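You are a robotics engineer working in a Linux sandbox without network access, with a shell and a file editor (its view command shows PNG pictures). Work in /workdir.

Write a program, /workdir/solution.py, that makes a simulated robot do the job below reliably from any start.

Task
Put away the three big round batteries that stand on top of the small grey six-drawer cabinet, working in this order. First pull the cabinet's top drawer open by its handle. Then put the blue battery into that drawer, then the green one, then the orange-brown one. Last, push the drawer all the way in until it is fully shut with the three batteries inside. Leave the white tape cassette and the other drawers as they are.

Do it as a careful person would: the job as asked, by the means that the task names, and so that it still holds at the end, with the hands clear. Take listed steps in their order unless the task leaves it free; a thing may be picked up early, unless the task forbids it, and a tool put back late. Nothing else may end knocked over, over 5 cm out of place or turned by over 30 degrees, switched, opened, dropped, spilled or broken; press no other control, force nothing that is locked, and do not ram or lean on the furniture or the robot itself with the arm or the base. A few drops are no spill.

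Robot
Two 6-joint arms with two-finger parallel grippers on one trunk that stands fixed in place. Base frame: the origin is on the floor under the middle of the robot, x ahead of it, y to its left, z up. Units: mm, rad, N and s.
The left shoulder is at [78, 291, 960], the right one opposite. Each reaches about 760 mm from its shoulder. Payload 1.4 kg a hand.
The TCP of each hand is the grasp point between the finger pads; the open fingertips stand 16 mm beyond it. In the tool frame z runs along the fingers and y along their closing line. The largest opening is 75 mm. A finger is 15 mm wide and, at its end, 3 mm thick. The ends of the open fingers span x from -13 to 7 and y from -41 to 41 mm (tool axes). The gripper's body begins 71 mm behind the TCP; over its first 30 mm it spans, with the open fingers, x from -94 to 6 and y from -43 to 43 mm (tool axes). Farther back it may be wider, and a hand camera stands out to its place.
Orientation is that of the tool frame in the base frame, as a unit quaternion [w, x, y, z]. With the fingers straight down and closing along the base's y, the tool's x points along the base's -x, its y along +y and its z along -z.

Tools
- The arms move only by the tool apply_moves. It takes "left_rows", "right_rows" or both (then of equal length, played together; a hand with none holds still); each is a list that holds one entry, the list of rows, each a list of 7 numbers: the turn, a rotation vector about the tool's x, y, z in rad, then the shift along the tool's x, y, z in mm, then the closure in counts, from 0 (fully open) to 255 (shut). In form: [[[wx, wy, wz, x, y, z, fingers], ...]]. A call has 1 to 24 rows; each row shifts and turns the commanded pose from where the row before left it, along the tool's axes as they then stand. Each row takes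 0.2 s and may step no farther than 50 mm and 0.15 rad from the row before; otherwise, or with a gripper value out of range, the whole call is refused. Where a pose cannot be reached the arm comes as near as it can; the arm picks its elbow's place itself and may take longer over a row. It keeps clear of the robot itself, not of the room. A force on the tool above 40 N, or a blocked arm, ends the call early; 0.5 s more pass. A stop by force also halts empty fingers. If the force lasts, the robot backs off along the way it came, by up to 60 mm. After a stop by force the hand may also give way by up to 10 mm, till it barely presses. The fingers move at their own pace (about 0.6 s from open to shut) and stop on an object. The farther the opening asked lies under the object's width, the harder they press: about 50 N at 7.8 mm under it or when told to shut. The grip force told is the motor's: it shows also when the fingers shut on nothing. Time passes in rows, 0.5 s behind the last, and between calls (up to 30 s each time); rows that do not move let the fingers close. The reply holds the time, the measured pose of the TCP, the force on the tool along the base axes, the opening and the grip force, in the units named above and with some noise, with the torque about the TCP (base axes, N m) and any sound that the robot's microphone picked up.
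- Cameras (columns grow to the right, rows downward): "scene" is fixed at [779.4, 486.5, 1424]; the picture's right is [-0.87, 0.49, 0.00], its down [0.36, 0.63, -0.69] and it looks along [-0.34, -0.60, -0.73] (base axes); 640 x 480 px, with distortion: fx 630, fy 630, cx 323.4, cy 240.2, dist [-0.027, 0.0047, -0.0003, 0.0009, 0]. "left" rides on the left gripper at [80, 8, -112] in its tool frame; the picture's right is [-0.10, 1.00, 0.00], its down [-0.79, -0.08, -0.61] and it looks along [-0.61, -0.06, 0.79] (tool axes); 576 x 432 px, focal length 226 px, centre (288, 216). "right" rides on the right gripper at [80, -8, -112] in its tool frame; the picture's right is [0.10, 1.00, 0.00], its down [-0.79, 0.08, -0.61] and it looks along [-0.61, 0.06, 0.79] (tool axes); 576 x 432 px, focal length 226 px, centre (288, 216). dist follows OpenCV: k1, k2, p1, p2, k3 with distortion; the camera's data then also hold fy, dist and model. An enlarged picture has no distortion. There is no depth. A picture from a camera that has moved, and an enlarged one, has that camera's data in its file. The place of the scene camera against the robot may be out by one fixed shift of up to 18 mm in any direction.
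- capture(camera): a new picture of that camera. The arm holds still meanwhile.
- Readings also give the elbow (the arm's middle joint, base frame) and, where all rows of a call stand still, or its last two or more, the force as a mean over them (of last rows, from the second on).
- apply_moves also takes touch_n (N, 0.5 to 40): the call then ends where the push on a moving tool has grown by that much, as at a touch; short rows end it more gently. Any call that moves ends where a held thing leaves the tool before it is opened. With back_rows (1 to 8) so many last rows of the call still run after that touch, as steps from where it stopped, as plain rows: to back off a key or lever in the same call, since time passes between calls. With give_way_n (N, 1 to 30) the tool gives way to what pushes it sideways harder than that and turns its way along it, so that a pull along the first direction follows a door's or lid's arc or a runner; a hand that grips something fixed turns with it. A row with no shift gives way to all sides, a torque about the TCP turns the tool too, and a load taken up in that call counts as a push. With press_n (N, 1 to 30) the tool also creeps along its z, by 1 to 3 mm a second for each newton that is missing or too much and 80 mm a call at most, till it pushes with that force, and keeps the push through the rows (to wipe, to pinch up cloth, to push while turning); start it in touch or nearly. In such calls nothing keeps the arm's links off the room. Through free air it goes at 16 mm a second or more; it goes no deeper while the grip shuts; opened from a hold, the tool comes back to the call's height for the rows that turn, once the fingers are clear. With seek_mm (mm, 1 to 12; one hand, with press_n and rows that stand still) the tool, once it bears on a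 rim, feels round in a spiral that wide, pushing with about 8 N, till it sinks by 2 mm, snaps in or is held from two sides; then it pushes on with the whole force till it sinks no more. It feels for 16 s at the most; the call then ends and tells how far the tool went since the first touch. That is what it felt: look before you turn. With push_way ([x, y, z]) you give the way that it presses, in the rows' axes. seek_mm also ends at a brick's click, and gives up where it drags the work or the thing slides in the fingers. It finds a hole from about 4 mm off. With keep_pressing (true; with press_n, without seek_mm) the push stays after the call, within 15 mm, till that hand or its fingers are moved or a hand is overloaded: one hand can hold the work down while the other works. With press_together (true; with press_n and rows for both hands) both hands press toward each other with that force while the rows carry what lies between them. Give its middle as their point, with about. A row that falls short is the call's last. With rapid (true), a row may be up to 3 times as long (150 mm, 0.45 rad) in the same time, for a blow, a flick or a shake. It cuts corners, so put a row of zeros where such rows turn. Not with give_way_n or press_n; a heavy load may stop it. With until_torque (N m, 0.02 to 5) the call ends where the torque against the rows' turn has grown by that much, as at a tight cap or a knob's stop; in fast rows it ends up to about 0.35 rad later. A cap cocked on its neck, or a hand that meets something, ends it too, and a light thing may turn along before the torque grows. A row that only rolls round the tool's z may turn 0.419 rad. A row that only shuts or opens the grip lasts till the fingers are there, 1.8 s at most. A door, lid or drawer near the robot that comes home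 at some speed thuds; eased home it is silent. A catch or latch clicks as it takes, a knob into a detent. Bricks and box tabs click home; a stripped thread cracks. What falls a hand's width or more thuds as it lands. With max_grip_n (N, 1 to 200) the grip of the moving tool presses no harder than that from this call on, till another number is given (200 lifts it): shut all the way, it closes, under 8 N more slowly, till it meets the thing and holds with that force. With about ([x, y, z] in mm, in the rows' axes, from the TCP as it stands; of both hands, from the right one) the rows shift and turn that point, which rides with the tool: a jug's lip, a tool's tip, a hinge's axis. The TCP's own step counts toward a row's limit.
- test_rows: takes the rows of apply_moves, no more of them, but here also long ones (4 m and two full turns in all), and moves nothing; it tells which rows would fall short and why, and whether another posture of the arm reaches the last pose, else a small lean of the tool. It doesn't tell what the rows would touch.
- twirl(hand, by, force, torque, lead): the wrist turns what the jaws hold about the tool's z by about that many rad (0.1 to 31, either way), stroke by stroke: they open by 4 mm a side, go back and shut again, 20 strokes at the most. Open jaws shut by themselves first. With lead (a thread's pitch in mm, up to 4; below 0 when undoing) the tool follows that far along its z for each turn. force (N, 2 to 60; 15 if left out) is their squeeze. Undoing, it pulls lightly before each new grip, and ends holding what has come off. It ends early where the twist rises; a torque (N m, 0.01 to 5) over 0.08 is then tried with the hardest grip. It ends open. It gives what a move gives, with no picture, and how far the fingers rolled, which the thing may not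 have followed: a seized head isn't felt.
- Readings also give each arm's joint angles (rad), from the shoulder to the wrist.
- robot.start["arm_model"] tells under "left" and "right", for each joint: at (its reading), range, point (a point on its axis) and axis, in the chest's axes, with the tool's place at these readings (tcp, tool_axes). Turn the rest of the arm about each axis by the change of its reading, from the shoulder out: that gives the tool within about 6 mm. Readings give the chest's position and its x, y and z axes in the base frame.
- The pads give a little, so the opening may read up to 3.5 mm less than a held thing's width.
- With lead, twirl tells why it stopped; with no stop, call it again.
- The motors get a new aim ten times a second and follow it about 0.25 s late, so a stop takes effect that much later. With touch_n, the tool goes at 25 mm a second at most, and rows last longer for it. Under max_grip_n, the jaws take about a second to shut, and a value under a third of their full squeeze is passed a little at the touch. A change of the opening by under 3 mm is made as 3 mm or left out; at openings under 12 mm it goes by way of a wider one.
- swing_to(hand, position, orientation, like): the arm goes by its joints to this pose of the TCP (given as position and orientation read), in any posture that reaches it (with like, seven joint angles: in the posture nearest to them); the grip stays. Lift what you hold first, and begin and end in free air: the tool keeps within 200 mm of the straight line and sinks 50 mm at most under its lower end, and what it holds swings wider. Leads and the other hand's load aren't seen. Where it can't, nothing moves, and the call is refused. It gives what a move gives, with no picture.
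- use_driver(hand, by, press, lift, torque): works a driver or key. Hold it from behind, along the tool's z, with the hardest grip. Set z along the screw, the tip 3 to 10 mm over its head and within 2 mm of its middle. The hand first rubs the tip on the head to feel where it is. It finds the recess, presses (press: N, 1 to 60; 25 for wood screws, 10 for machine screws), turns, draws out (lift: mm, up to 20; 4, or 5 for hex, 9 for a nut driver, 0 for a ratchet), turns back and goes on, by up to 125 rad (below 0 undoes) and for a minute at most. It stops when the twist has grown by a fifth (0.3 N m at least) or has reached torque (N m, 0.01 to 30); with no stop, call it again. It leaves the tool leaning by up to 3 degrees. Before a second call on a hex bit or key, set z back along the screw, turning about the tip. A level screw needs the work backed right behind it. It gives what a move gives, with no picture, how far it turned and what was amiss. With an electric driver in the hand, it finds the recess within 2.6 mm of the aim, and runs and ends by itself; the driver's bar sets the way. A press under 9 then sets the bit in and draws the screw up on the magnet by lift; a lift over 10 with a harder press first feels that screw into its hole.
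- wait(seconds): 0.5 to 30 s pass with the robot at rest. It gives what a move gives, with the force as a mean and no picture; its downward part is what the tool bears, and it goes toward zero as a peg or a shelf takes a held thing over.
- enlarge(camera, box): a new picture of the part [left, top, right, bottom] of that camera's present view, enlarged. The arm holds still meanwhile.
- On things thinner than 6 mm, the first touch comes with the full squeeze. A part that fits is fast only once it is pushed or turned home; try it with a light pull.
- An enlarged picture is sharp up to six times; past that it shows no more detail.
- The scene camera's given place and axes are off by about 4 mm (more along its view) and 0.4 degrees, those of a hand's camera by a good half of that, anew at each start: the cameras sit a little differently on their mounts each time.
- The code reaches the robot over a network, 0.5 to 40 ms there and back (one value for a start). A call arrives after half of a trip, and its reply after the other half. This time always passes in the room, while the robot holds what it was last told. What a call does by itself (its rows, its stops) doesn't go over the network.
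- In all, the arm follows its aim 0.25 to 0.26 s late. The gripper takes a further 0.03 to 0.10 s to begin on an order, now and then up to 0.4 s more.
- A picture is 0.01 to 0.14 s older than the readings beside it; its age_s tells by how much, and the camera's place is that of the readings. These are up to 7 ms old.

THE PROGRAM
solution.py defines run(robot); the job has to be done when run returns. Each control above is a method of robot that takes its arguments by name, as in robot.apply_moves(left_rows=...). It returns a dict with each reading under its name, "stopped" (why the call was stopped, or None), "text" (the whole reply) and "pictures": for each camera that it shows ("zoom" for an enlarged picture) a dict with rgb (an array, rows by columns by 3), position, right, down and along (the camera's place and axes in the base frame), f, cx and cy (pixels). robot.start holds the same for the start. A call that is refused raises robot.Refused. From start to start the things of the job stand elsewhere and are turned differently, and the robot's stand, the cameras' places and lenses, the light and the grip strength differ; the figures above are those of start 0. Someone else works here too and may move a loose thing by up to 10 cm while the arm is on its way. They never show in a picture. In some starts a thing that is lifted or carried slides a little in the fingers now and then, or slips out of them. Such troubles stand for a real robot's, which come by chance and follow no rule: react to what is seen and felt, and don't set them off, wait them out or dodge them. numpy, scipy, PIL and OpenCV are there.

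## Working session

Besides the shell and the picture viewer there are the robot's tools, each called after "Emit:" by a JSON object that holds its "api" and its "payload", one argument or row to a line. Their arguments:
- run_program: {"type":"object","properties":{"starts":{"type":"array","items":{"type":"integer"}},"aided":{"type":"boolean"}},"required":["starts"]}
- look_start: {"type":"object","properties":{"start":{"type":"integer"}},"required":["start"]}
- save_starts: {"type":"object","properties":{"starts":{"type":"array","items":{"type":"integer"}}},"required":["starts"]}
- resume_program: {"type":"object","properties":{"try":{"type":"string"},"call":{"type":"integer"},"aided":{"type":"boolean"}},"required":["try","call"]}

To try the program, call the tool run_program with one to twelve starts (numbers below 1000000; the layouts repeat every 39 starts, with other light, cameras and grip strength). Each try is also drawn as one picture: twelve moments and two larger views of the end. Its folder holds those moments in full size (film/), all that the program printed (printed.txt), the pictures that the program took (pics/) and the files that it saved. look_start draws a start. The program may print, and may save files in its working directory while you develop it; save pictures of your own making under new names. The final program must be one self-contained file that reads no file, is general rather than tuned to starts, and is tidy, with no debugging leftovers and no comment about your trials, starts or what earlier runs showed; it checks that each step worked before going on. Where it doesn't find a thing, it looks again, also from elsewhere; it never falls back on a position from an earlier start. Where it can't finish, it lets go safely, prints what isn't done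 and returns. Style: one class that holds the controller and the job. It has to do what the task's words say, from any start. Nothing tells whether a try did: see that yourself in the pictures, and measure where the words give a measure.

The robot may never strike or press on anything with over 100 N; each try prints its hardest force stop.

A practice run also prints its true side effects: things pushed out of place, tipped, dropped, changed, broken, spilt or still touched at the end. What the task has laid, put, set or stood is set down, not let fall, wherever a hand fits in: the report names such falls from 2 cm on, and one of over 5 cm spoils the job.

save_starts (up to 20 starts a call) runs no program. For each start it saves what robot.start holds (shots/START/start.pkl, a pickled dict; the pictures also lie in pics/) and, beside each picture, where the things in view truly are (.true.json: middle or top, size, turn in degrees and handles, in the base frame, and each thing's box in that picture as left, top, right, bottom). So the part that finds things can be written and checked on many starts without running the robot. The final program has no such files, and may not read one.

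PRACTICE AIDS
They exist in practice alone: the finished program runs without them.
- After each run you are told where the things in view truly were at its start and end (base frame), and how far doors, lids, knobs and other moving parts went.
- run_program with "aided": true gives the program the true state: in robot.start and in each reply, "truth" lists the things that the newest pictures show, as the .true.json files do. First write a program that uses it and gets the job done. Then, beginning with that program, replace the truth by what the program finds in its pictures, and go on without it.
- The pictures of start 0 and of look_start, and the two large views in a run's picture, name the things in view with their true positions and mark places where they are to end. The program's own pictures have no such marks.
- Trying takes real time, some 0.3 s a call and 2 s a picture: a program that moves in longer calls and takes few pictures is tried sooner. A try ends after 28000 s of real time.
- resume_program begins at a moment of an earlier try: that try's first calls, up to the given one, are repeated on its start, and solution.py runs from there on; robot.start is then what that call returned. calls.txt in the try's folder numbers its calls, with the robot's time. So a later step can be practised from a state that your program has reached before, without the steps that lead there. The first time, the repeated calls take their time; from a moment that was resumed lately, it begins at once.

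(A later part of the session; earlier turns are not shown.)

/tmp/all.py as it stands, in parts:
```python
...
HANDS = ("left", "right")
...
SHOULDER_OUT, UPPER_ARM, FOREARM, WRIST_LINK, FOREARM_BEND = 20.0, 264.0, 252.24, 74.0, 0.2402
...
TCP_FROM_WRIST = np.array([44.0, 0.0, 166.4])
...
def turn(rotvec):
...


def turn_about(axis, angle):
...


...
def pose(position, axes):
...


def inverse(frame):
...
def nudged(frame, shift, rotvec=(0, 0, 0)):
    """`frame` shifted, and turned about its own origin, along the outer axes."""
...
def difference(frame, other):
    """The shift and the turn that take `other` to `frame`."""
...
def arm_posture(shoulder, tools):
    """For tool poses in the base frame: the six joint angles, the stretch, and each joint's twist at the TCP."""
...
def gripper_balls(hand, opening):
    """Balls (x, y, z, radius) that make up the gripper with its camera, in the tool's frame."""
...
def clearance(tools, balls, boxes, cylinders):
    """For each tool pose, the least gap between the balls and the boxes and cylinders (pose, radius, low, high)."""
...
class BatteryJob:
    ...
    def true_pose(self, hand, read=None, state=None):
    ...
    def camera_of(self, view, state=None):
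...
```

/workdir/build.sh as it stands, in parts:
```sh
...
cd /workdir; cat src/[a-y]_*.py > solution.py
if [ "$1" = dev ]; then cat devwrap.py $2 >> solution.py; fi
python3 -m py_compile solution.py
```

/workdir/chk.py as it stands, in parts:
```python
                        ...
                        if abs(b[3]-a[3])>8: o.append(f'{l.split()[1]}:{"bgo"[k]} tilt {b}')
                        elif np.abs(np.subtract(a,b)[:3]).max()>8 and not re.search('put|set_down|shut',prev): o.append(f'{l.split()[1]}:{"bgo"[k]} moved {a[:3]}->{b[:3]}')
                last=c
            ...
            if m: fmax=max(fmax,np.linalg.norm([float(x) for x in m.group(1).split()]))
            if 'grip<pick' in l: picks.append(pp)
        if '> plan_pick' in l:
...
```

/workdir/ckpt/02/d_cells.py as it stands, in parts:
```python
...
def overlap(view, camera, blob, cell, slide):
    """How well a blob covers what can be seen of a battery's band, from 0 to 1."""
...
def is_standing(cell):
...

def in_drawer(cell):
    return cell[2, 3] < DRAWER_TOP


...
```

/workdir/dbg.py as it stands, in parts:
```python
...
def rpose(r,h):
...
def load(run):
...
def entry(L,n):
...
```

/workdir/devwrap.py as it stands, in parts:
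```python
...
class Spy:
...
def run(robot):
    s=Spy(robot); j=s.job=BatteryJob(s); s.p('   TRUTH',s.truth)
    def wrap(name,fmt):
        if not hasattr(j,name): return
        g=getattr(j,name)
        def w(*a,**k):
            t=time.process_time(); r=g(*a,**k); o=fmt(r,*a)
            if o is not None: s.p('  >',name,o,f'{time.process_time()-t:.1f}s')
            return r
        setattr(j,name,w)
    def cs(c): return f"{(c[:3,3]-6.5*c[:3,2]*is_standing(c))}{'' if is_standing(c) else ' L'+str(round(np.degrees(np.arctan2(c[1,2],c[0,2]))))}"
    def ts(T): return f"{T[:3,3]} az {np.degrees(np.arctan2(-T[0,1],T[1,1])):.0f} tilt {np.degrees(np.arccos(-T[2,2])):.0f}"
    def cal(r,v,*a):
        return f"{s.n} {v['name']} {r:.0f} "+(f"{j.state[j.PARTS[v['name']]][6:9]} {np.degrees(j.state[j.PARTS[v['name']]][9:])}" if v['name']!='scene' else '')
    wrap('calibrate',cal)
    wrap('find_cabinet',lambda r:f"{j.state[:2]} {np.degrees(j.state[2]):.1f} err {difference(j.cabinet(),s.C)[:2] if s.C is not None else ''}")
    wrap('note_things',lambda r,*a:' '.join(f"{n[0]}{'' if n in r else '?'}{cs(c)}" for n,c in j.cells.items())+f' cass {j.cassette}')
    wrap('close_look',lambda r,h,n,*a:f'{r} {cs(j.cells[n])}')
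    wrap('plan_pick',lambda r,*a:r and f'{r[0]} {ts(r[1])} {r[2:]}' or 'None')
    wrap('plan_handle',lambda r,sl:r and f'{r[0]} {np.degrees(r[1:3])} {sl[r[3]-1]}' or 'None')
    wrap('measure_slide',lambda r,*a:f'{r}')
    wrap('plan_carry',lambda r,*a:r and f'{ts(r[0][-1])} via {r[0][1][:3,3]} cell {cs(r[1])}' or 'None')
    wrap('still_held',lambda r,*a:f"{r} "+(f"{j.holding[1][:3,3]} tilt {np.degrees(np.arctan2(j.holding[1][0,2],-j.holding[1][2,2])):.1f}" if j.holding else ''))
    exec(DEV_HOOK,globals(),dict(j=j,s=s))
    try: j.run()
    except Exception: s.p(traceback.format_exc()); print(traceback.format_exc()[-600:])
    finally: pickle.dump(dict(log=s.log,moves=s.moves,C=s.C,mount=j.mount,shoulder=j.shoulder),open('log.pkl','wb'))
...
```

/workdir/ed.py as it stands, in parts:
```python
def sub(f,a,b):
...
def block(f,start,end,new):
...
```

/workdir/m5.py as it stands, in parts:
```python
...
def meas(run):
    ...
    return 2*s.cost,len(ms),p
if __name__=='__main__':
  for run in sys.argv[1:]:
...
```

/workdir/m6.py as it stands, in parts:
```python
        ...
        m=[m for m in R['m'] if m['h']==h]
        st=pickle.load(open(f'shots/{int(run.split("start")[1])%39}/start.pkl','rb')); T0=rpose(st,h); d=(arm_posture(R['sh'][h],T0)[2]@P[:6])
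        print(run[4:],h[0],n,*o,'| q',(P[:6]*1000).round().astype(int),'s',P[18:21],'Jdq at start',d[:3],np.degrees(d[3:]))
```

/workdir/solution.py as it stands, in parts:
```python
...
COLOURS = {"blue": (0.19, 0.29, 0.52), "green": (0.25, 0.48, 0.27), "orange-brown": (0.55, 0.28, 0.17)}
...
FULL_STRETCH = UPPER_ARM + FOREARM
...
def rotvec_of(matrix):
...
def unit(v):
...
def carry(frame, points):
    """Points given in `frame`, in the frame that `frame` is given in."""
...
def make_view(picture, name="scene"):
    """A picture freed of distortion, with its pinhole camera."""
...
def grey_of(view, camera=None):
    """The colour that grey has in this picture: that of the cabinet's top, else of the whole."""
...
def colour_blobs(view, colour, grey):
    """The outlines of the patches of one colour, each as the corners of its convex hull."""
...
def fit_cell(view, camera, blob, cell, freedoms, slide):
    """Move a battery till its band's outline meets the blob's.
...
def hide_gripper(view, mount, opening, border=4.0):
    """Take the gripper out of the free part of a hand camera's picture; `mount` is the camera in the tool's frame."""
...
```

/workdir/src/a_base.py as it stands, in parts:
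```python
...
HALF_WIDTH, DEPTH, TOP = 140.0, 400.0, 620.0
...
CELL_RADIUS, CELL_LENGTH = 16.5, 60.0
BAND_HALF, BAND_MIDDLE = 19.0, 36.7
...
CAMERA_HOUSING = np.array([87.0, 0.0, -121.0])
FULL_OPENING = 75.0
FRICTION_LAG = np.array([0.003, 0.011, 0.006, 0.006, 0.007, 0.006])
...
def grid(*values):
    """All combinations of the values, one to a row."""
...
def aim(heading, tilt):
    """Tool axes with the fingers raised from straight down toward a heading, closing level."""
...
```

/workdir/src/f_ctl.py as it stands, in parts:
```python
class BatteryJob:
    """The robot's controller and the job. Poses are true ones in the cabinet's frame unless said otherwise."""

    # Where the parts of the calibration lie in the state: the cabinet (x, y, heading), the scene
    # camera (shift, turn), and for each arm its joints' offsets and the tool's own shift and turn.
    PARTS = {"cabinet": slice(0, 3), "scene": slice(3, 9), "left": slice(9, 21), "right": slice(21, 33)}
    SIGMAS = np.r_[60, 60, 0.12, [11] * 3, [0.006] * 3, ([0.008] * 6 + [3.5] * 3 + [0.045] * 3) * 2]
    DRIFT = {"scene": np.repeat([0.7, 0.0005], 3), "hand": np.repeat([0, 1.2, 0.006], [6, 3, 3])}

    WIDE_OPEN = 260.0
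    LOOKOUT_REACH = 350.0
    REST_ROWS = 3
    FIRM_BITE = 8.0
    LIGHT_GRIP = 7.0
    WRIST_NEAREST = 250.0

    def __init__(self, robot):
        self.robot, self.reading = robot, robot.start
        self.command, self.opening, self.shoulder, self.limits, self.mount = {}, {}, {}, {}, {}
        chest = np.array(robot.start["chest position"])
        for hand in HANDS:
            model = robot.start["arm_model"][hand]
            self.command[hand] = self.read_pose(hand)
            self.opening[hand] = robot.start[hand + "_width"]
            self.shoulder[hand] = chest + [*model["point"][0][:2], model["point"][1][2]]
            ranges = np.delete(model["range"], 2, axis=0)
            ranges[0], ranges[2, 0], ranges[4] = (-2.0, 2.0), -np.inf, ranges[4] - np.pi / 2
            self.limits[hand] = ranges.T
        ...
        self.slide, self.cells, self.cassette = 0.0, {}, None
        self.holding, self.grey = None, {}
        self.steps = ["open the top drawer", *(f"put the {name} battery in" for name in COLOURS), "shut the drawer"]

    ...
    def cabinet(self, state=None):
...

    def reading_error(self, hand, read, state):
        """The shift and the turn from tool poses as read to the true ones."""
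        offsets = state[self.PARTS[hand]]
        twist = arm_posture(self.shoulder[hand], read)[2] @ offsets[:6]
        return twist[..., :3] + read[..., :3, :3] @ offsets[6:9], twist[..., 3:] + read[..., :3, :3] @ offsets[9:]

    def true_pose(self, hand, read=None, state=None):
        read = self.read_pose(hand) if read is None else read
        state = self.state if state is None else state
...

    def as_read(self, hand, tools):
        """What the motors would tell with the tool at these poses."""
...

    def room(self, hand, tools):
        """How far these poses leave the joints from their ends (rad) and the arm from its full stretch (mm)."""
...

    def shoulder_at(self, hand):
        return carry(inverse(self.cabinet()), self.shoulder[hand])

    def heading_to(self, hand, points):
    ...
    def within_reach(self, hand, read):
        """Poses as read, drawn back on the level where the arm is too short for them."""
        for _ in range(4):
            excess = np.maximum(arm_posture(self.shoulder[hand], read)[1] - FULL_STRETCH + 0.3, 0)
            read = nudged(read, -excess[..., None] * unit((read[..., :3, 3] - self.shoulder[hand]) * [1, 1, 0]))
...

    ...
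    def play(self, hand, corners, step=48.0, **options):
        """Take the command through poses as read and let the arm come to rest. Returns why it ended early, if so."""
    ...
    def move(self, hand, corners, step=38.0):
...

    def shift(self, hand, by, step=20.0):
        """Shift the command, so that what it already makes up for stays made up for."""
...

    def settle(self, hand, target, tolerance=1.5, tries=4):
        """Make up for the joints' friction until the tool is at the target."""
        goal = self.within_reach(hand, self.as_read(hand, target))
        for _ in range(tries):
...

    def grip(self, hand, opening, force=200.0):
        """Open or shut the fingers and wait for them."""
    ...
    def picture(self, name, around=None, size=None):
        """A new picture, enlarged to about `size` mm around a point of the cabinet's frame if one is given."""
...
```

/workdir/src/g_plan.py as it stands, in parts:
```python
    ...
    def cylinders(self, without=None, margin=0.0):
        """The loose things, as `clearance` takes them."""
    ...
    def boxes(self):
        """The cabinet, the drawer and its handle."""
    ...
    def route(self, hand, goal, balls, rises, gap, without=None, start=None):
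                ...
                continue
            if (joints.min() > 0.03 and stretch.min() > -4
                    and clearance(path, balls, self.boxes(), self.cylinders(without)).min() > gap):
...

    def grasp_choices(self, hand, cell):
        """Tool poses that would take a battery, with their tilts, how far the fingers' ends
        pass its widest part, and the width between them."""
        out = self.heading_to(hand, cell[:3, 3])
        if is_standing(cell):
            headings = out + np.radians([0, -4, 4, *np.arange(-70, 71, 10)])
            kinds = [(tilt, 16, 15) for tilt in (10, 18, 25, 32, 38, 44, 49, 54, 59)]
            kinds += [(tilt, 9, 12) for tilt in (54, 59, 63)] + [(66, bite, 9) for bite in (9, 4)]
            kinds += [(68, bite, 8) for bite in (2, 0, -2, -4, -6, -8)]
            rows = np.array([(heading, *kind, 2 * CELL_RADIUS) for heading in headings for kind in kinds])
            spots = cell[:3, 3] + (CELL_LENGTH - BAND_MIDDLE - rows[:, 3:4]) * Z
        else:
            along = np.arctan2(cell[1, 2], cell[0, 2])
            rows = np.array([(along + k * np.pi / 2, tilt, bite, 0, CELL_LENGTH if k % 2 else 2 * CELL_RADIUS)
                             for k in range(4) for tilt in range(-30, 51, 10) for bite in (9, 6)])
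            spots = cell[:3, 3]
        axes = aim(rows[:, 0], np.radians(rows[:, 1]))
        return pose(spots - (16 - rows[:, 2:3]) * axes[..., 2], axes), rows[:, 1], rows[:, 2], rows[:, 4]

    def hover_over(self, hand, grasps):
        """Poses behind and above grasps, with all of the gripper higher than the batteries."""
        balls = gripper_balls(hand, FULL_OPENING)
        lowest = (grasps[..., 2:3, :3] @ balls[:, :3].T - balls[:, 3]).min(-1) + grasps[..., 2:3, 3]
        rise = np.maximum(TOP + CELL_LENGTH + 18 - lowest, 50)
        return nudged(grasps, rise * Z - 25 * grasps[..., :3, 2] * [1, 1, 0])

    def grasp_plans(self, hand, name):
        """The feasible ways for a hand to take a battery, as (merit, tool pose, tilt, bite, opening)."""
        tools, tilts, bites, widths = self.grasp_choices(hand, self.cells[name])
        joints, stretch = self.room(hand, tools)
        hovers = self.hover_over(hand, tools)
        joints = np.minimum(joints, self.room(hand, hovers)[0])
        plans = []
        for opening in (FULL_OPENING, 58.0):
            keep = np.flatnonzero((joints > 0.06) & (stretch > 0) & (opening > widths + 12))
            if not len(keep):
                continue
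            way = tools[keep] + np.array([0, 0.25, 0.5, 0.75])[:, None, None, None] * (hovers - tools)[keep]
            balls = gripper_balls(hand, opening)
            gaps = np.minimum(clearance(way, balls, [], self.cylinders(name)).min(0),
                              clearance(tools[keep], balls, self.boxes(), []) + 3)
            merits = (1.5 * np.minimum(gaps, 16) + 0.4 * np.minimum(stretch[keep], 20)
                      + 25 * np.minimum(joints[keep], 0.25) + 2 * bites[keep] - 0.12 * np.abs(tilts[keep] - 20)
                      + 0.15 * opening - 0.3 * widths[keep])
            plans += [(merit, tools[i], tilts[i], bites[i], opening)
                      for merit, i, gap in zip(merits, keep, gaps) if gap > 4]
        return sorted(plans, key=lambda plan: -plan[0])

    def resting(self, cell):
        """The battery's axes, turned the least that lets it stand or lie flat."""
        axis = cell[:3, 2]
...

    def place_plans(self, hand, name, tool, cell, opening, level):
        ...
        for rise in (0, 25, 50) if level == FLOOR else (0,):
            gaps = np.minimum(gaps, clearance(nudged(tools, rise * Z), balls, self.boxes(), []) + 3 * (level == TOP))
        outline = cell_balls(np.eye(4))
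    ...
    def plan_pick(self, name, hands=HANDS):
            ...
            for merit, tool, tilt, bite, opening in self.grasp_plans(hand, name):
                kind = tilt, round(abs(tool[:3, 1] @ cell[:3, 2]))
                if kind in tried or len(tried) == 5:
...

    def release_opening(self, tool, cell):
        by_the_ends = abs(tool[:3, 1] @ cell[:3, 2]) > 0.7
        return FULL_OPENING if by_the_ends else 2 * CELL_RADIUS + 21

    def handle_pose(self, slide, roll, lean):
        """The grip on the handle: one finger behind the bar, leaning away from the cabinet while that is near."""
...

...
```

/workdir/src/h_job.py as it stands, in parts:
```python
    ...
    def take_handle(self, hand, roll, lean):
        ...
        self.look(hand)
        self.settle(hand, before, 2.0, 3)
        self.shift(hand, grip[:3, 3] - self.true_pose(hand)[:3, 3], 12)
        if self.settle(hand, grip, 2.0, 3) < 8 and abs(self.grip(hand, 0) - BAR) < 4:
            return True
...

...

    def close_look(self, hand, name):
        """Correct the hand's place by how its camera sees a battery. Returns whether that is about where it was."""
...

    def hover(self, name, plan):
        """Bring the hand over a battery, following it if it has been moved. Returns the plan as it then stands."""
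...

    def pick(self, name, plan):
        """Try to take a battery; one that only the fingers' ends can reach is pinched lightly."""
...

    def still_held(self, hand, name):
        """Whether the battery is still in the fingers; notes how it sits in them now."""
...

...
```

View /workdir/v/a.png

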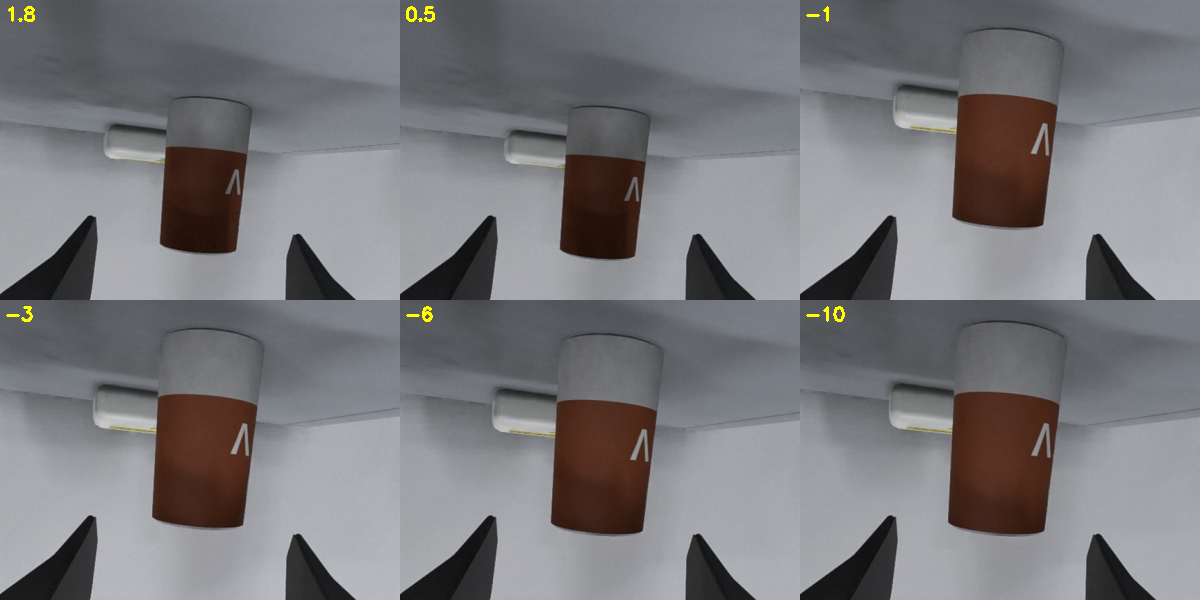

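```bash
cd /workdir
cat > m7.py <<'E'
from m5 import *
def fk(sh,q):
    pl=turn_about(Z,q[...,0]); ip=lambda a:np.sin(a)[...,None]*pl[...,0]+np.cos(a)[...,None]*Z
    pitch=q[...,1]+q[...,2]+q[...,3]
    w=sh+SHOULDER_OUT*pl[...,0]+UPPER_ARM*ip(q[...,1])+FOREARM*ip(q[...,1]+q[...,2]-FOREARM_BEND)+WRIST_LINK*ip(pitch)
    R=pl@turn_about(Y,pitch)@turn_about(X,q[...,4])@turn_about(Z,q[...,5])
    return pose(w+R@TCP_FROM_WRIST,R)
def fit2(R,h,model,lam=0.,T0=None,tie=None):
    ms=[m for m in R['m'] if m['h']==h]; sh=R['sh'][h]; C=R['C']; mount=R['mount'][h]
    sig=np.r_[[.03]*6, [3,3,4,.004,.004,.004], [tie or 15]*3,[.01]*2]
    reads=np.array([m['read'] for m in ms]); A,S,J=arm_posture(sh,reads); J0=arm_posture(sh,T0)[2]
    W=[np.linalg.cholesky(np.linalg.inv(np.linalg.inv(m['info']+np.diag([1e-3]*3+[1.]*3))+np.diag(np.array([1,1,1,.002,.002,.002])**2))).T for m in ms]
    def pred(x):
        p=x*sig; dq=np.tile(p[:6],(len(ms),1)); s=p[12:15]-((J0@p[:6])[:3] if tie else 0)
        if 'g' in model: dq[:,1]+=p[15]*(np.sin(A[:,1])+.6*np.sin(A[:,1]+A[:,2]-.24)); dq[:,2]+=p[16]*np.sin(A[:,1]+A[:,2]-.24)
        Jq=J
        if 't' in model: Jq=arm_posture(sh,nudged(fk(sh,A+dq),s*0.8))[2]
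        if 'S' in model: T=nudged(fk(sh,A+dq),s)
        else:
            if 'P' in model: M=Jq[:,:3]; b=s
            if '3' in model: M=Jq[:,:3]*[1,1,1,0,0,0]; b=s
            if '4' in model: M=Jq[:,:3]*[1,1,1,1,0,0]; b=s
            if 'F' in model: M=Jq*np.r_[1,1,1,300,300,300][:,None]; b=np.r_[s,0,0,0]
            Mt=np.swapaxes(M,1,2); dq=dq+(Mt@np.linalg.solve(M@Mt+lam**2*np.eye(len(b)),np.tile(b,(len(ms),1))[...,None]))[...,0]
            T=fk(sh,A+dq)
        return inverse(C)@T@mount@pose(p[6:9],turn(p[9:12]))
    def res(x): return np.r_[np.concatenate([w@difference(m['cam'],c) for w,m,c in zip(W,ms,pred(x))]),x]
    s=least_squares(res,np.zeros(len(sig)),loss='soft_l1',max_nfev=15); p=s.x*sig
    return 2*s.cost,p
if __name__=='__main__':
  tot={}
  for run in sys.argv[1:]:
    R=meas(run); st=pickle.load(open(f'shots/{int(run.split("start")[1])%39}/start.pkl','rb'))
    for h in HANDS:
        T0=rpose(st,h); assert np.abs(fk(R['sh'][h],arm_posture(R['sh'][h],T0)[0])-T0).max()<1e-3; o=[]
        for model,lam,tie in (('S',0,None),('S',0,3),('P',10,None),('3',10,None),('4',10,None),('F',10,None),('Ft',10,None),('3t',10,None),('Pg',10,None),('3g',10,None)):
            c,p=fit2(R,h,model,lam,T0,tie); o.append(f'{model}{tie or ""}:{c:.0f}'); tot[model,tie]=tot.get((model,tie),0)+c
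        print(run[4:],h[0],*o)
  print({k:round(v) for k,v in tot.items()})
E
python3 m7.py 016_start11 016_start10 016_start16 016_start1 016_start15
```

```text
start11 l S:47 S3:48 P:34 3:36 4:35 F:47 Ft:47 3t:36 Pg:34 3g:36
start11 r S:26 S3:28 P:45 3:34 4:49 F:26 Ft:26 3t:34 Pg:37 3g:33
start10 l S:24 S3:27 P:41 3:35 4:39 F:24 Ft:24 3t:35 Pg:41 3g:35
start10 r S:13 S3:12 P:13 3:13 4:14 F:13 Ft:13 3t:13 Pg:13 3g:13
start16 l S:7 S3:11 P:10 3:10 4:10 F:6 Ft:7 3t:10 Pg:10 3g:10
start16 r S:103 S3:104 P:106 3:123 4:139 F:108 Ft:104 3t:123 Pg:93 3g:122
start1 l S:76 S3:77 P:74 3:77 4:77 F:76 Ft:76 3t:77 Pg:73 3g:76
start1 r S:44 S3:45 P:48 3:48 4:53 F:45 Ft:44 3t:48 Pg:45 3g:48
start15 l S:89 S3:90 P:82 3:83 4:83 F:89 Ft:89 3t:83 Pg:76 3g:79
start15 r S:17 S3:18 P:17 3:17 4:17 F:17 Ft:17 3t:17 Pg:17 3g:17
{('S', None): 444, ('S', 3): 461, ('P', None): 471, ('3', None): 477, ('4', None): 516, ('F', None): 451, ('Ft', None): 445, ('3t', None): 477, ('Pg', None): 439, ('3g', None): 469}
```

```bash
cd /workdir; cat > x1.py <<'E'
import pickle,time
def run(robot):
    t=robot.start['time']
    for r_,n_ in (('016_start10',104),('016_start16',96),('016_start1',51),('016_start11',151)):
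        L=pickle.load(open(f'/workdir/runs/{r_}/log.pkl','rb')); m=[m for m in L['moves'] if m['n']==n_]
        if m and np.abs(m[0]['read'][:3,3]-robot.start['right_position']).max()<1: break
    else: raise SystemExit('nope')
    sh=L['shoulder']['right']; cmd=[m[0]['cmds'][-1]]; B=nudged(cmd[0],10*Z); out=[]
    def rows_of(path):
        rows=[]; c=cmd[0]
        for p in path:
            s=inverse(c)@p; rows.append([*rotvec_of(s[:3,:3]).tolist(),*s[:3,3].tolist(),0]); c=p
        return rows
    def go(path):
        r=robot.apply_moves(right_rows=[rows_of(path)]); cmd[0]=path[-1]
        sh_=[r[k] for k in r if 'reach' in k]
        if sh_:
            print('short',sh_[0][-60:],r['stopped']); w,x,y,z=r['right_orientation']; cmd[0]=pose(r['right_position'],Rotation.from_quat([x,y,z,w]).as_matrix())
    def film(tag):
        for k in range(3):
            w=robot.wait(seconds=0.8); r=robot.enlarge(camera='right',box=[160,30,420,225]); out.append((tag,r['pictures']['zoom'],w['right_joint angles']))
    def stretched(p,margin):
        for _ in range(8):
            e=FULL_STRETCH-margin-arm_posture(sh,p)[1]; w=p[:3,3]-sh; p=nudged(p,e*unit(w*[1,1,0]))
        return p
    last=1.8; go([stretched(nudged(cmd[0],z*Z),last) for z in (3,6,10)]); film(last)
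    for mg in (0,-1,-2,-3):
        go([stretched(B,x) for x in np.linspace(last,mg,6)[1:]]); last=mg; film(mg)
    for k,far in enumerate((-12,-25)):
        go([stretched(B,far)]); film(f'jump{far}')
    go([cmd[0]]*3); film('hold')
    pickle.dump((r_,n_,out),open('out.pkl','wb'))
E
cat src/[a-e]_*.py x1.py > solution.py
cat > m3.py <<'E'
from dbg import *
for f in sorted(glob.glob(f'runs/{sys.argv[1]}*/out.pkl')):
    run,n,out=pickle.load(open(f,'rb')); L=load(run); j=L['j']; v,e=entry(L,n+1); h=e['cam']; rows={}
    name=min(j.cells,key=lambda n:np.linalg.norm(j.cells[n][:3,3]-j.true_pose(h)[:3,3])); cell=j.cells[name]
    tc=min(e['truth']['cells'],key=lambda c:np.linalg.norm(np.array(c[:3])-cell[:3,3])); tc=np.array([tc[0],tc[1],656.7]); print(run,name,tc)
    for t,p,q in out:
        v=make_view(p,h); hide_gripper(v,j.mount[h],75); cam=j.camera_of(v)
        b=colour_blobs(v,COLOURS[name],grey_of(v))[0]
        f=fit_cell(v,cam,b,cell,np.diag([25,25,25,0,0,0])[:3],None)
        r=(v['camera']@inverse(j.mount[h])); T=nudged(j.true_pose(h,r),tc-f[:3,3]); tip=carry(T,16*Z)-tc
        rows.setdefault(t,[]).append((r[2,3],23.3-tip[2],tip@unit(T[:3,2]*[1,1,0]),q[3]*1000,FULL_STRETCH-arm_posture(j.shoulder[h],L['C']@T)[1]))
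    np.set_printoptions(precision=0)
    for t,r in rows.items(): r=np.array(r); print(t,'read z',r[:,0],'below top',r[:,1],'bite',r[:,2],'J3',r[:,3],'true margin',r[:,4])
E
grep -E "move<pick" runs/016_start16/trace.txt runs/016_start1/trace.txt | cut -c1-100
```

```text
runs/016_start16/trace.txt:60 62.8 r 8 move<pick<stow [184.4  21.4 673.3] F [-8 -2  2] w 75.0
runs/016_start16/trace.txt:95 108.8 r 16 move<pick<stow [242.3   1.6 679.5] F [-8 -2  4] w 57.8
runs/016_start16/trace.txt:132 157.2 r 8 move<pick<stow [  42.6 -108.   671.2] F [-5 -1  2] w 74.7
runs/016_start16/trace.txt:162 195.3 r 15 move<pick<stow [228.2  68.7 681.7] F [-10  -2   4] w 75.0
runs/016_start16/trace.txt:190 234.6 r 17 move<pick<stow [226.8  70.2 685.4] F [-7 -2  3] w 75.0
runs/016_start16/trace.txt:215 271.2 r 17 move<pick<stow [229.8  72.7 688.1] F [-7 -2  3] w 75.0
runs/016_start1/trace.txt:50 66.2 r 16 move<pick<stow [ 197.7 -129.2  684.1] F [-8 -1  4] w 74.8
runs/016_start1/trace.txt:77 103.6 r 14 move<pick<stow [ 178.5 -128.3  674.3] F [-9 -2  5] w 75.0
runs/016_start1/trace.txt:112 148.9 r 8 move<pick<stow [ 39.6   2.  671.8] F [-6 -4  2] w 74.5
runs/016_start1/trace.txt:142 185.0 l 8 move<pick<stow [ 49.7  90.1 668.4] F [-6  3  3] w 75.0
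```

```bash
cd /workdir; sed -i "s/('016_start16',96),('016_start1',51)/('016_start16',162),('016_start1',50)/" x1.py; cat src/[a-e]_*.py x1.py > solution.py
```

```text
(no output)
```

Emit:
{"api": "resume_program", "payload": {
  "try": "016_start16",
  "call": 162
}}

```text
start 16: the program ran to its end; ended at 238 s after 56 calls; force stops 0; side effects: none; picture: runs/019_start16/film.png
truly, at the start (base frame, mm): top manuals cabinet drawer middle [648.0, -170.0, 537.0], slid to 0.0 (shut 0.0, open 315.0); d cell middle [716.0, -147.0, 650.0], turned 177.0 degrees; d cell middle [783.0, -166.0, 650.0], turned 167.0 degrees; d cell middle [770.0, -97.0, 650.0], turned 155.0 degrees; furnace service switch middle [425.0, 398.0, 780.0], turned to 50.0 degrees (shut 0.0, open 50.0)
truly, at the end (base frame, mm): top manuals cabinet drawer middle [431.0, -170.0, 537.0], slid to 216.5 (shut 0.0, open 315.0); d cell middle [474.0, -178.0, 545.0], turned -143.0 degrees; top manuals cabinet drawer inside top [505.0, -170.0, 516.0], turned -90.0 degrees; d cell middle [407.0, -207.0, 545.0], turned 165.0 degrees; d cell middle [770.0, -97.0, 650.0], turned 155.0 degrees; new label tape cassette middle [862.0, -170.0, 630.0], turned 90.0 degrees; second manuals cabinet drawer middle [648.0, -170.0, 441.0], slid to 0.0 (shut 0.0, open 315.0); furnace service switch middle [425.0, 398.0, 780.0], turned to 50.0 degrees (shut 0.0, open 50.0); dehumidifier plug middle [906.0, -380.0, 800.0], turned -90.0 degrees; dehumidifier cord middle [831.0, -450.0, 684.0]; third manuals cabinet drawer middle [648.0, -170.0, 345.0], slid to 0.0 (shut 0.0, open 315.0); furnace burner door middle [248.0, 443.0, 1160.0], turned to 0.0 degrees (shut 0.0, open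 100.0)
truly, parts that move: top manuals cabinet drawer slides from 0 (shut) to 315 (open) mm: 0 at the start, 0 to 216.5 on the way, 216.5 at the end; furnace service switch turns from 0 (shut) to 50 (open) degrees: 50 at the start, 50 to 50 on the way, 50 at the end; furnace burner door turns from 0 (shut) to 100 (open) degrees: 0 at the start, 0 to 0 on the way, 0 at the end; second manuals cabinet drawer slides from 0 (shut) to 315 (open) mm: 0 at the start, 0 to 0 on the way, 0 at the end; third manuals cabinet drawer slides from 0 (shut) to 315 (open) mm: 0 at the start, 0 to 0 on the way, 0 at the end; fourth manuals cabinet drawer slides from 0 (shut) to 315 (open) mm: 0 at the start, 0 to 0 on the way, 0 at the end; fifth manuals cabinet drawer slides from 0 (shut) to 315 (open) mm: 0 at the start, 0 to 0 on the way, 0 at the end
short  (row 1: the arm is stretched; short by 11.0 mm and 0.0 rad) None
short row 1: the arm is stretched; short by 29.0 mm and 0.017 rad) None
```

Emit:
{"api": "resume_program", "payload": {
  "try": "016_start1",
  "call": 50
}}

```text
start 1: the program ran to its end; ended at 108 s after 56 calls; force stops 0; side effects: none; picture: runs/020_start1/film.png
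truly, at the start (base frame, mm): top manuals cabinet drawer middle [698.0, -70.0, 537.0], slid to 0.0 (shut 0.0, open 315.0); d cell middle [789.0, -197.0, 650.0], turned 92.0 degrees; d cell middle [621.0, -68.0, 650.0], turned 101.0 degrees; d cell middle [632.0, 19.0, 650.0], turned 133.0 degrees; dehumidifier power button middle [612.0, -515.0, 920.0], slid to -0.0 (shut 0.0, open 4.0)
truly, at the end (base frame, mm): top manuals cabinet drawer middle [449.0, -70.0, 537.0], slid to 248.1 (shut 0.0, open 315.0); d cell middle [789.0, -197.0, 650.0], turned 92.0 degrees; top manuals cabinet drawer inside top [523.0, -70.0, 516.0], turned -90.0 degrees; d cell middle [621.0, -68.0, 650.0], turned 101.0 degrees; d cell middle [632.0, 19.0, 650.0], turned 133.0 degrees; new label tape cassette middle [860.0, -117.0, 630.0], turned 90.0 degrees; dehumidifier cord middle [881.0, -350.0, 684.0]; dehumidifier plug middle [956.0, -280.0, 800.0], turned -90.0 degrees; second manuals cabinet drawer middle [698.0, -70.0, 441.0], slid to 0.0 (shut 0.0, open 315.0); furnace service switch middle [475.0, 498.0, 780.0], turned to 50.0 degrees (shut 0.0, open 50.0); third manuals cabinet drawer middle [698.0, -70.0, 345.0], slid to 0.0 (shut 0.0, open 315.0); furnace burner door middle [298.0, 543.0, 1160.0], turned to 0.0 degrees (shut 0.0, open 100.0); dehumidifier power button middle [612.0, -515.0, 920.0], slid to -0.0 (shut 0.0, open 4.0)
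truly, parts that move: top manuals cabinet drawer slides from 0 (shut) to 315 (open) mm: 0 at the start, 0 to 248.1 on the way, 248.1 at the end; dehumidifier power button slides from 0 (shut) to 4 (open) mm: -0 at the start, -0 to -0 on the way, -0 at the end; furnace burner door turns from 0 (shut) to 100 (open) degrees: 0 at the start, 0 to 0 on the way, 0 at the end; second manuals cabinet drawer slides from 0 (shut) to 315 (open) mm: 0 at the start, 0 to 0 on the way, 0 at the end; third manuals cabinet drawer slides from 0 (shut) to 315 (open) mm: 0 at the start, 0 to 0 on the way, 0 at the end; fourth manuals cabinet drawer slides from 0 (shut) to 315 (open) mm: 0 at the start, 0 to 0 on the way, 0 at the end; fifth manuals cabinet drawer slides from 0 (shut) to 315 (open) mm: 0 at the start, 0 to 0 on the way, 0 at the end; furnace service switch turns from 0 (shut) to 50 (open) degrees: 50 at the start, 50 to 50 on the way, 50 at the end
short  (row 1: the arm is stretched; short by 10.0 mm and 0.0 rad) None
short row 1: the arm is stretched; short by 28.0 mm and 0.017 rad) None
```

Emit:
{"api": "resume_program", "payload": {
  "try": "016_start11",
  "call": 151
}}

```text
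start 11: the program ran to its end; ended at 238 s after 56 calls; force stops 0; side effects: none; picture: runs/021_start11/film.png
truly, at the start (base frame, mm): top manuals cabinet drawer middle [648.0, -70.0, 537.0], slid to 0.0 (shut 0.0, open 315.0); d cell middle [666.0, -43.0, 650.0], turned -78.0 degrees; d cell middle [637.0, 41.0, 650.0], turned -146.0 degrees; d cell middle [751.0, -75.0, 650.0], turned -161.0 degrees; dehumidifier power button middle [562.0, -515.0, 920.0], slid to -0.0 (shut 0.0, open 4.0)
truly, at the end (base frame, mm): top manuals cabinet drawer middle [428.0, -70.0, 537.0], slid to 220.0 (shut 0.0, open 315.0); d cell middle [480.0, -24.0, 545.0], turned -68.0 degrees; top manuals cabinet drawer inside top [501.0, -70.0, 516.0], turned -90.0 degrees; d cell middle [407.0, -85.0, 545.0], turned 158.0 degrees; d cell middle [751.0, -75.0, 650.0], turned -161.0 degrees; new label tape cassette middle [876.0, -70.0, 630.0], turned 90.0 degrees; dehumidifier plug middle [906.0, -280.0, 800.0], turned -90.0 degrees; second manuals cabinet drawer middle [648.0, -70.0, 441.0], slid to 0.0 (shut 0.0, open 315.0); dehumidifier cord middle [831.0, -350.0, 684.0]; third manuals cabinet drawer middle [648.0, -70.0, 345.0], slid to 0.0 (shut 0.0, open 315.0); furnace burner door middle [248.0, 543.0, 1160.0], turned to 0.0 degrees (shut 0.0, open 100.0)
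truly, parts that move: top manuals cabinet drawer slides from 0 (shut) to 315 (open) mm: 0 at the start, 0 to 220 on the way, 220 at the end; dehumidifier power button slides from 0 (shut) to 4 (open) mm: -0 at the start, -0 to -0 on the way, -0 at the end; second manuals cabinet drawer slides from 0 (shut) to 315 (open) mm: 0 at the start, 0 to 0 on the way, 0 at the end; third manuals cabinet drawer slides from 0 (shut) to 315 (open) mm: 0 at the start, 0 to 0 on the way, 0 at the end; furnace burner door turns from 0 (shut) to 100 (open) degrees: 0 at the start, 0 to 0 on the way, 0 at the end; fourth manuals cabinet drawer slides from 0 (shut) to 315 (open) mm: 0 at the start, 0 to 0 on the way, 0 at the end
short  (row 1: the arm is stretched; short by 12.0 mm and 0.0 rad) None
short row 1: the arm is stretched; short by 25.0 mm and 0.017 rad) None
```

```bash
cd /workdir; python3 m3.py 019; python3 m3.py 02
```

```text
016_start16 orange-brown [240.   73.  656.7]
1.8 read z [684. 684. 684.] below top [8. 8. 8.] bite [-2. -2. -2.] J3 [393. 393. 393.] true margin [-4. -4. -4.]
0 read z [699. 699. 699.] below top [-7. -7. -7.] bite [4. 4. 4.] J3 [354. 353. 353.] true margin [-3. -3. -3.]
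-1 read z [689. 689. 689.] below top [4. 4. 3.] bite [-1. -1. -1.] J3 [307. 307. 307.] true margin [-3. -3. -3.]
-2 read z [689. 690. 690.] below top [3. 3. 2.] bite [-0. -0. -0.] J3 [305. 305. 305.] true margin [-3. -3. -3.]
-3 read z [690. 690. 690.] below top [2. 2. 2.] bite [-0. -0. -0.] J3 [304. 304. 304.] true margin [-3. -3. -3.]
jump-12 read z [691. 691. 691.] below top [1. 1. 1.] bite [0. 0. 0.] J3 [302. 302. 302.] true margin [-3. -3. -3.]
jump-25 read z [691. 692. 692.] below top [1. 1. 0.] bite [0. 1. 1.] J3 [300. 300. 300.] true margin [-3. -3. -3.]
hold read z [692. 692. 692.] below top [ 0.  0. -0.] bite [1. 1. 1.] J3 [300. 300. 298.] true margin [-3. -3. -3.]
016_start1 blue [ 209.  -127.   656.7]
1.8 read z [691. 691. 691.] below top [2. 2. 2.] bite [4. 4. 4.] J3 [419. 419. 419.] true margin [-7. -7. -8.]
0 read z [701. 701. 701.] below top [-8. -8. -8.] bite [9. 9. 9.] J3 [335. 333. 333.] true margin [-8. -8. -8.]
-1 read z [688. 688. 688.] below top [6. 6. 6.] bite [3. 2. 3.] J3 [251. 251. 251.] true margin [-8. -8. -8.]
-2 read z [688. 688. 688.] below top [6. 6. 6.] bite [3. 3. 2.] J3 [251. 253. 253.] true margin [-8. -8. -8.]
-3 read z [687. 687. 687.] below top [7. 7. 6.] bite [2. 3. 3.] J3 [281. 281. 281.] true margin [-8. -8. -8.]
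jump-12 read z [687. 687. 687.] below top [6. 6. 6.] bite [2. 3. 3.] J3 [279. 279. 279.] true margin [-8. -8. -8.]
jump-25 read z [688. 688. 688.] below top [6. 6. 6.] bite [3. 3. 3.] J3 [288. 288. 286.] true margin [-8. -8. -8.]
hold read z [688. 688. 688.] below top [5. 5. 5.] bite [3. 3. 3.] J3 [286. 286. 286.] true margin [-8. -8. -8.]
016_start11 orange-brown [221.  -5. 657.]
1.8 read z [667. 667. 667.] below top [6. 6. 6.] bite [-10. -10. -10.] J3 [400. 400. 400.] true margin [15. 15. 16.]
0 read z [662. 662. 662.] below top [10. 10. 10.] bite [-13. -13. -13.] J3 [333. 333. 333.] true margin [17. 17. 17.]
-1 read z [687. 687. 687.] below top [-12. -12. -12.] bite [11. 11. 11.] J3 [295. 293. 293.] true margin [2. 2. 2.]
-2 read z [688. 688. 688.] below top [-12. -12. -12.] bite [17. 17. 17.] J3 [281. 281. 281.] true margin [-3. -3. -3.]
-3 read z [688. 688. 688.] below top [-12. -12. -12.] bite [17. 17. 17.] J3 [279. 279. 279.] true margin [-3. -3. -3.]
jump-12 read z [688. 688. 688.] below top [-12. -12. -12.] bite [17. 17. 17.] J3 [278. 278. 278.] true margin [-3. -3. -3.]
jump-25 read z [688. 688. 688.] below top [-12. -12. -12.] bite [17. 17. 17.] J3 [276. 276. 276.] true margin [-3. -3. -3.]
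hold read z [688. 688. 688.] below top [-12. -12. -12.] bite [17. 17. 17.] J3 [276. 274. 274.] true margin [-3. -3. -3.]
```

```bash
cd /workdir
python3 - <<'E'
from ed import *
sub('f_ctl.py','''for each arm its joints' offsets and the tool's own shift and turn.''','''for each arm its joints' offsets and the tool's further shift and turn.''')
sub('f_ctl.py','([0.008] * 6 + [3.5] * 3 + [0.045] * 3) * 2]','([0.016] * 3 + [0.036] * 3 + [4] * 3 + [0.008] * 3) * 2]')
sub('f_ctl.py','''        self.command, self.opening, self.shoulder, self.limits, self.mount = {}, {}, {}, {}, {}
''','''        self.command, self.opening, self.shoulder, self.limits, self.mount, self.first_twists = ({} for _ in range(6))
''')
sub('f_ctl.py','''            ranges = np.delete(''','''            self.first_twists[hand] = arm_posture(self.shoulder[hand], self.command[hand])[2]
            ranges = np.delete(''')
block('f_ctl.py','    def reading_error','    def true_pose','''    def reading_error(self, hand, read, state):
        """The shift and the turn from tool poses as read to the true ones; the shift grows from the first pose on."""
        offsets = state[self.PARTS[hand]]
        twist = arm_posture(self.shoulder[hand], read)[2] @ offsets[:6]
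        shift = twist[..., :3] - self.first_twists[hand][:3] @ offsets[:6] + offsets[6:9]
        return shift, twist[..., 3:] + read[..., :3, :3] @ offsets[9:]

''')
block('f_ctl.py','    def room','    def shoulder_at','''    def slack(self, hand, tools):
        """How far these poses truly leave the arm from its full stretch."""
        return FULL_STRETCH - arm_posture(self.shoulder[hand], self.cabinet() @ tools)[1]

    def room(self, hand, tools):
        """How far these poses leave the joints from their ends (rad) and the arm from its full stretch (mm)."""
        angles, stretch, _ = arm_posture(self.shoulder[hand], self.as_read(hand, tools))
        low, high = self.limits[hand]
        joints = np.minimum(angles - low, high - angles).min(-1)
        return joints, np.minimum(FULL_STRETCH - stretch, self.slack(hand, tools))

''')
sub('f_ctl.py','''drawn back on the level where the arm is too short for them."""''','''drawn back on the level to where they just straighten the arm if they lie farther out."""''')
sub('f_ctl.py','- FULL_STRETCH + 0.3, 0)','- FULL_STRETCH - 2, 0)')
block('f_ctl.py','    def shift','    def settle','''    def shift(self, hand, by, step=20.0, rotvec=(0, 0, 0)):
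        """Shift the command, so that what it already makes up for stays made up for."""
        axes = self.cabinet()[:3, :3]
        return self.play(hand, [nudged(self.command[hand], axes @ by, axes @ rotvec)], step)

''')
sub('f_ctl.py','goal = self.within_reach(hand, self.as_read(hand, target))','goal = self.as_read(hand, target)')
sub('f_ctl.py','self.holding, self.grey = None, {}','self.holding, self.firm, self.grey = None, False, {}')
sub('g_plan.py','stretch.min() > -4','stretch.min() > 1')
block('g_plan.py','    def grasp_choices','    def hover_over','''    def grasp_choices(self, hand, cell):
        """Tool poses that would take a battery, with how far the fingers' ends pass its widest part."""
        if is_standing(cell):
            headings = self.heading_to(hand, cell[:3, 3]) + np.radians([-4, 4, *np.arange(-70, 71, 10)])
            kinds = [(tilt, 16, 15) for tilt in (10, 18, 25, 32, 38, 44, 49, 54, 59)]
            kinds += [(tilt, 9, 12) for tilt in (54, 59, 63)]
            headings, tilts, bites, depths = np.array([(heading, *kind) for heading in headings for kind in kinds]).T
            spots = cell[:3, 3] + (CELL_LENGTH - BAND_MIDDLE - depths[:, None]) * Z
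        else:
            along = np.arctan2(cell[1, 2], cell[0, 2])
            headings, tilts, bites = grid(along + np.arange(4) * np.pi / 2, range(-30, 51, 10), (9, 6)).T
            spots = cell[:3, 3]
        axes = aim(headings, np.radians(tilts))
        tools = pose(spots - (FINGER_END - bites[:, None]) * axes[..., 2], axes)
        keep = self.room(hand, tools)[1] > self.LEAST_SLACK
        return tools[keep], bites[keep]

    def stretched_choices(self, hand, cell):
        """The same for the arm at its full stretch: the farther the battery, the flatter and higher the fingers."""
        headings = self.heading_to(hand, cell[:3, 3]) + np.radians(np.arange(-15, 16, 3))
        kinds = (49, 25), (54, 24), (57, 22), (60, 19), (63, 15), (66, 11), (68, 8), (70, 4)
        headings, tilts, depths = np.array([(heading, *kind) for heading in headings for kind in kinds]).T
        axes = aim(headings, np.radians(tilts))
        ends = cell[:3, 3] + (CELL_LENGTH - BAND_MIDDLE - depths[:, None]) * Z
        tools, bites = pose(ends - FINGER_END * axes[..., 2], axes), 0
        for _ in range(3):
            slack = self.slack(hand, tools)
            tools, bites = nudged(tools, slack[:, None] * unit(axes[..., 2] * [1, 1, 0])), bites + slack
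        keep = (bites > -9) & (bites < 20) & is_standing(cell)
        return tools[keep], bites[keep]

''')
block('g_plan.py','    def grasp_plans','    def resting','''    def grasp_plans(self, hand, name):
        """The feasible ways for a hand to take a battery, as (merit, tool pose, tilt, bite, opening)."""
        cell, plans = self.cells[name], []
        tools, bites = map(np.concatenate, zip(self.grasp_choices(hand, cell), self.stretched_choices(hand, cell)))
        if not len(tools):
            return plans
        tilts = np.round(np.degrees(np.arccos(-tools[:, 2, 2])))
        widths = np.array([width_across(tool, cell) for tool in tools])
        joints, stretch = self.room(hand, tools)
        hovers = self.hover_over(hand, tools)
        joints = np.minimum(joints, self.room(hand, hovers)[0])
        way = tools + np.array([0, 0.25, 0.5, 0.75])[:, None, None, None] * (hovers - tools)
        for opening in (FULL_OPENING, 58.0):
            balls = gripper_balls(hand, opening)
            gaps = np.minimum(clearance(way, balls, [], self.cylinders(name)).min(0),
                              clearance(tools, balls, self.boxes(), []) + 3)
            merits = (1.5 * np.minimum(gaps, 16) + 0.4 * np.clip(stretch, 0, 20) + 25 * np.minimum(joints, 0.25)
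                      + 2 * np.minimum(bites, 15) + 2 * np.minimum(bites, 5) - 0.12 * np.abs(tilts - 20)
                      + 0.15 * opening - 0.3 * widths)
            plans += [(merits[i], tools[i], tilts[i], bites[i], opening)
                      for i in np.flatnonzero((gaps > 4) & (joints > 0.06) & (opening > widths + 12))]
        return sorted(plans, key=lambda plan: -plan[0])

''')
sub('g_plan.py',"+ 3 * (level == TOP))","+ 12 * (level == TOP))")
block('g_plan.py','    def release_opening','    def handle_pose','''    def release_opening(self, tool, cell):
        return min(width_across(tool, cell) + 21, FULL_OPENING)

''')
sub('g_plan.py','kind = tilt, round(abs(tool[:3, 1] @ cell[:3, 2]))','kind = tilt, width_across(tool, cell)')
sub('d_cells.py','''def in_drawer(cell):''','''def width_across(tool, cell):
    """How wide a battery is between a tool's fingers."""
    return CELL_LENGTH if abs(tool[:3, 1] @ cell[:3, 2]) > 0.7 else 2 * CELL_RADIUS


def in_drawer(cell):''')
sub('a_base.py','FULL_OPENING = 75.0','FULL_OPENING, FINGER_END = 75.0, 16.0')
sub('f_ctl.py','''    FIRM_BITE = 8.0
''','''    LEAST_SLACK = 5.0
    FIRM_BITE = 6.0
''')
block('h_job.py','    def close_look','    def hover(','''    def close_look(self, hand, name, doubt=5.0):
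        """Correct the hand's place by how its camera sees a battery. Returns whether that is about where it was."""
        cell = self.cells[name]
        view = self.picture(hand, cell[:3, 3], 110 + 4 * doubt)
        camera = self.camera_of(view)
        freedoms = np.diag([doubt] * 3 + [0, 0, 0.3])[[0, 1, 2] if is_standing(cell) else [0, 1, 2, 5]]
        for blob in colour_blobs(view, COLOURS[name], self.grey[hand])[:3]:
            fit = fit_cell(view, camera, blob, cell, freedoms, self.slide)
            error = cell[:3, 3] - fit[:3, 3]
            if overlap(view, camera, blob, fit, self.slide) > 0.8 and np.linalg.norm(error) < 3.2 * doubt:
                self.state[self.PARTS[hand]][6:9] += self.cabinet()[:3, :3] @ error
                self.cells[name] = nudged(fit, error)
                return True
        return False

''')
block('h_job.py','    def pick','    def still_held','''    def shut_on(self, hand, name, firm):
        """Shut the fingers on a battery, lightly if only their ends reach it. Returns whether they have it."""
        tool = self.true_pose(hand)
        wanted, held = width_across(tool, self.cells[name]), inverse(tool) @ self.cells[name]
        held[1, 3] = 0
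        if not firm:
            self.grip(hand, wanted + 12)
        width = self.grip(hand, 0) if firm else self.grip(hand, wanted - 10, self.LIGHT_GRIP)
        if wanted - 8 < width < wanted + 4:
            self.holding, self.firm = (hand, held), firm
        else:
            self.grip(hand, FULL_OPENING)
        return bool(self.holding)

    def lower_by_sight(self, hand, name, grasp, outward):
        """With the arm kept straight, bring the hand down round a battery. Returns whether it got there."""
        height = np.inf
        for attempt in range(14):
            if not self.close_look(hand, name, 16 if attempt == 0 else 8):
                return False
            miss = difference(grasp, self.true_pose(hand))
            aside, stuck, height = miss[:3] @ grasp[:3, 1], abs(miss[2] - height) < 0.7, miss[2]
            if max(abs(aside), abs(height)) < 1.5 + 0.2 * attempt:
                return True
            rise = np.clip(0.8 * height + 3 * stuck * np.sign(height), -12, 12) * (abs(height) > 1.5)
            self.shift(hand, aside * grasp[:3, 1] + rise * Z + 15 * outward, 4, 0.6 * miss[3:] * (height < -6))
        return False

    def pick_stretched(self, hand, name, grasp, firm):
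        """Take a battery with a straight arm, whose readings are poor, and draw it back to where they are good."""
        calibration, outward = self.state.copy(), unit((grasp[:3, 3] - self.shoulder_at(hand)) * [1, 1, 0])
        self.move(hand, [self.hover_over(hand, grasp), nudged(grasp, 28 * Z - 15 * outward)], 15)
        self.shift(hand, 60 * outward)
        if self.lower_by_sight(hand, name, grasp, outward):
            self.shut_on(hand, name, firm)
        start = self.true_pose(hand)[2, 3]
        for rise in (16, 8, 8, 8, 8):
            if self.true_pose(hand)[2, 3] < start + 7:
                self.shift(hand, rise * Z + 15 * outward, 5)
        self.shift(hand, 10 * Z - 28 * outward, 8)
        self.state = calibration

    def pick(self, name, plan):
        plan = self.hover(name, plan)
        if plan is None:
            return
        hand, grasp, bite, self.opening[hand] = plan
        if self.room(hand, grasp)[1] < self.LEAST_SLACK:
            self.pick_stretched(hand, name, grasp, bite >= self.FIRM_BITE)
            return
        self.move(hand, [self.hover_over(hand, grasp), nudged(grasp, 6 * Z)], 15)
        if self.close_look(hand, name):
            self.settle(hand, grasp)
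            self.shut_on(hand, name, True)

''')
sub('h_job.py','''        self.settle(hand, before, 2.0, 3)''','''        self.settle(hand, before, 3.0, 2)''')
sub('h_job.py','''self.settle(hand, grip, 2.0, 3) < 8''','''self.settle(hand, grip, 3.0, 3) < 11''')
sub('devwrap.py',"wrap('close_look',lambda r,h,n,*a:f'{r} {cs(j.cells[n])}')","wrap('close_look',lambda r,h,n,*a:f'{r} {ts(j.true_pose(h))} s {j.state[j.PARTS[h]][6:9]}')")
sub('devwrap.py','''f'{r[0]} {ts(r[1])} {r[2:]}' or''','''f'{r[0]} {ts(r[1])} bite {r[2]:.0f} open {r[3]:.0f} room {j.room(r[0],r[1])[1]:.0f}' or''')
sub('devwrap.py','''{np.degrees(j.state[j.PARTS[v['name']]][9:])}"''','''{np.degrees(j.state[j.PARTS[v['name']]][:6])}"''')
s=open('chk.py').read()
a=s.index("            m=re.search(r'(\\w)\\w+ \\[.*az"); b=s.index('\n',a)
s=s[:a]+"""            m=re.search(r'(\\w)\\w+ \\[.*az (\\S+) tilt (\\S+) bite (\\S+) open (\\d+) room (\\S+)',l); pp=f'{m[1]}{m[3]}'+('' if m[4]=='16' else f'b{m[4]}')+('' if m[5]=='75' else 'n')+('S' if float(m[6])<5 else '') if m else None"""+s[b:]
s=s.replace("if 'grip<pick' in l: picks.append(pp)","if 'grip<shut_on' in l and float(l.split(' w ')[1].split()[0])<40: picks.append(pp+':'+l.split(' w ')[1].split()[0])")
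s=s.replace("re.search('put|set_down|shut',prev)","re.search('put|set_down|shut_dr|shift<pick_str',prev)")
open('chk.py','w').write(s)
E
./build.sh dev
```

```text
(no output)
```

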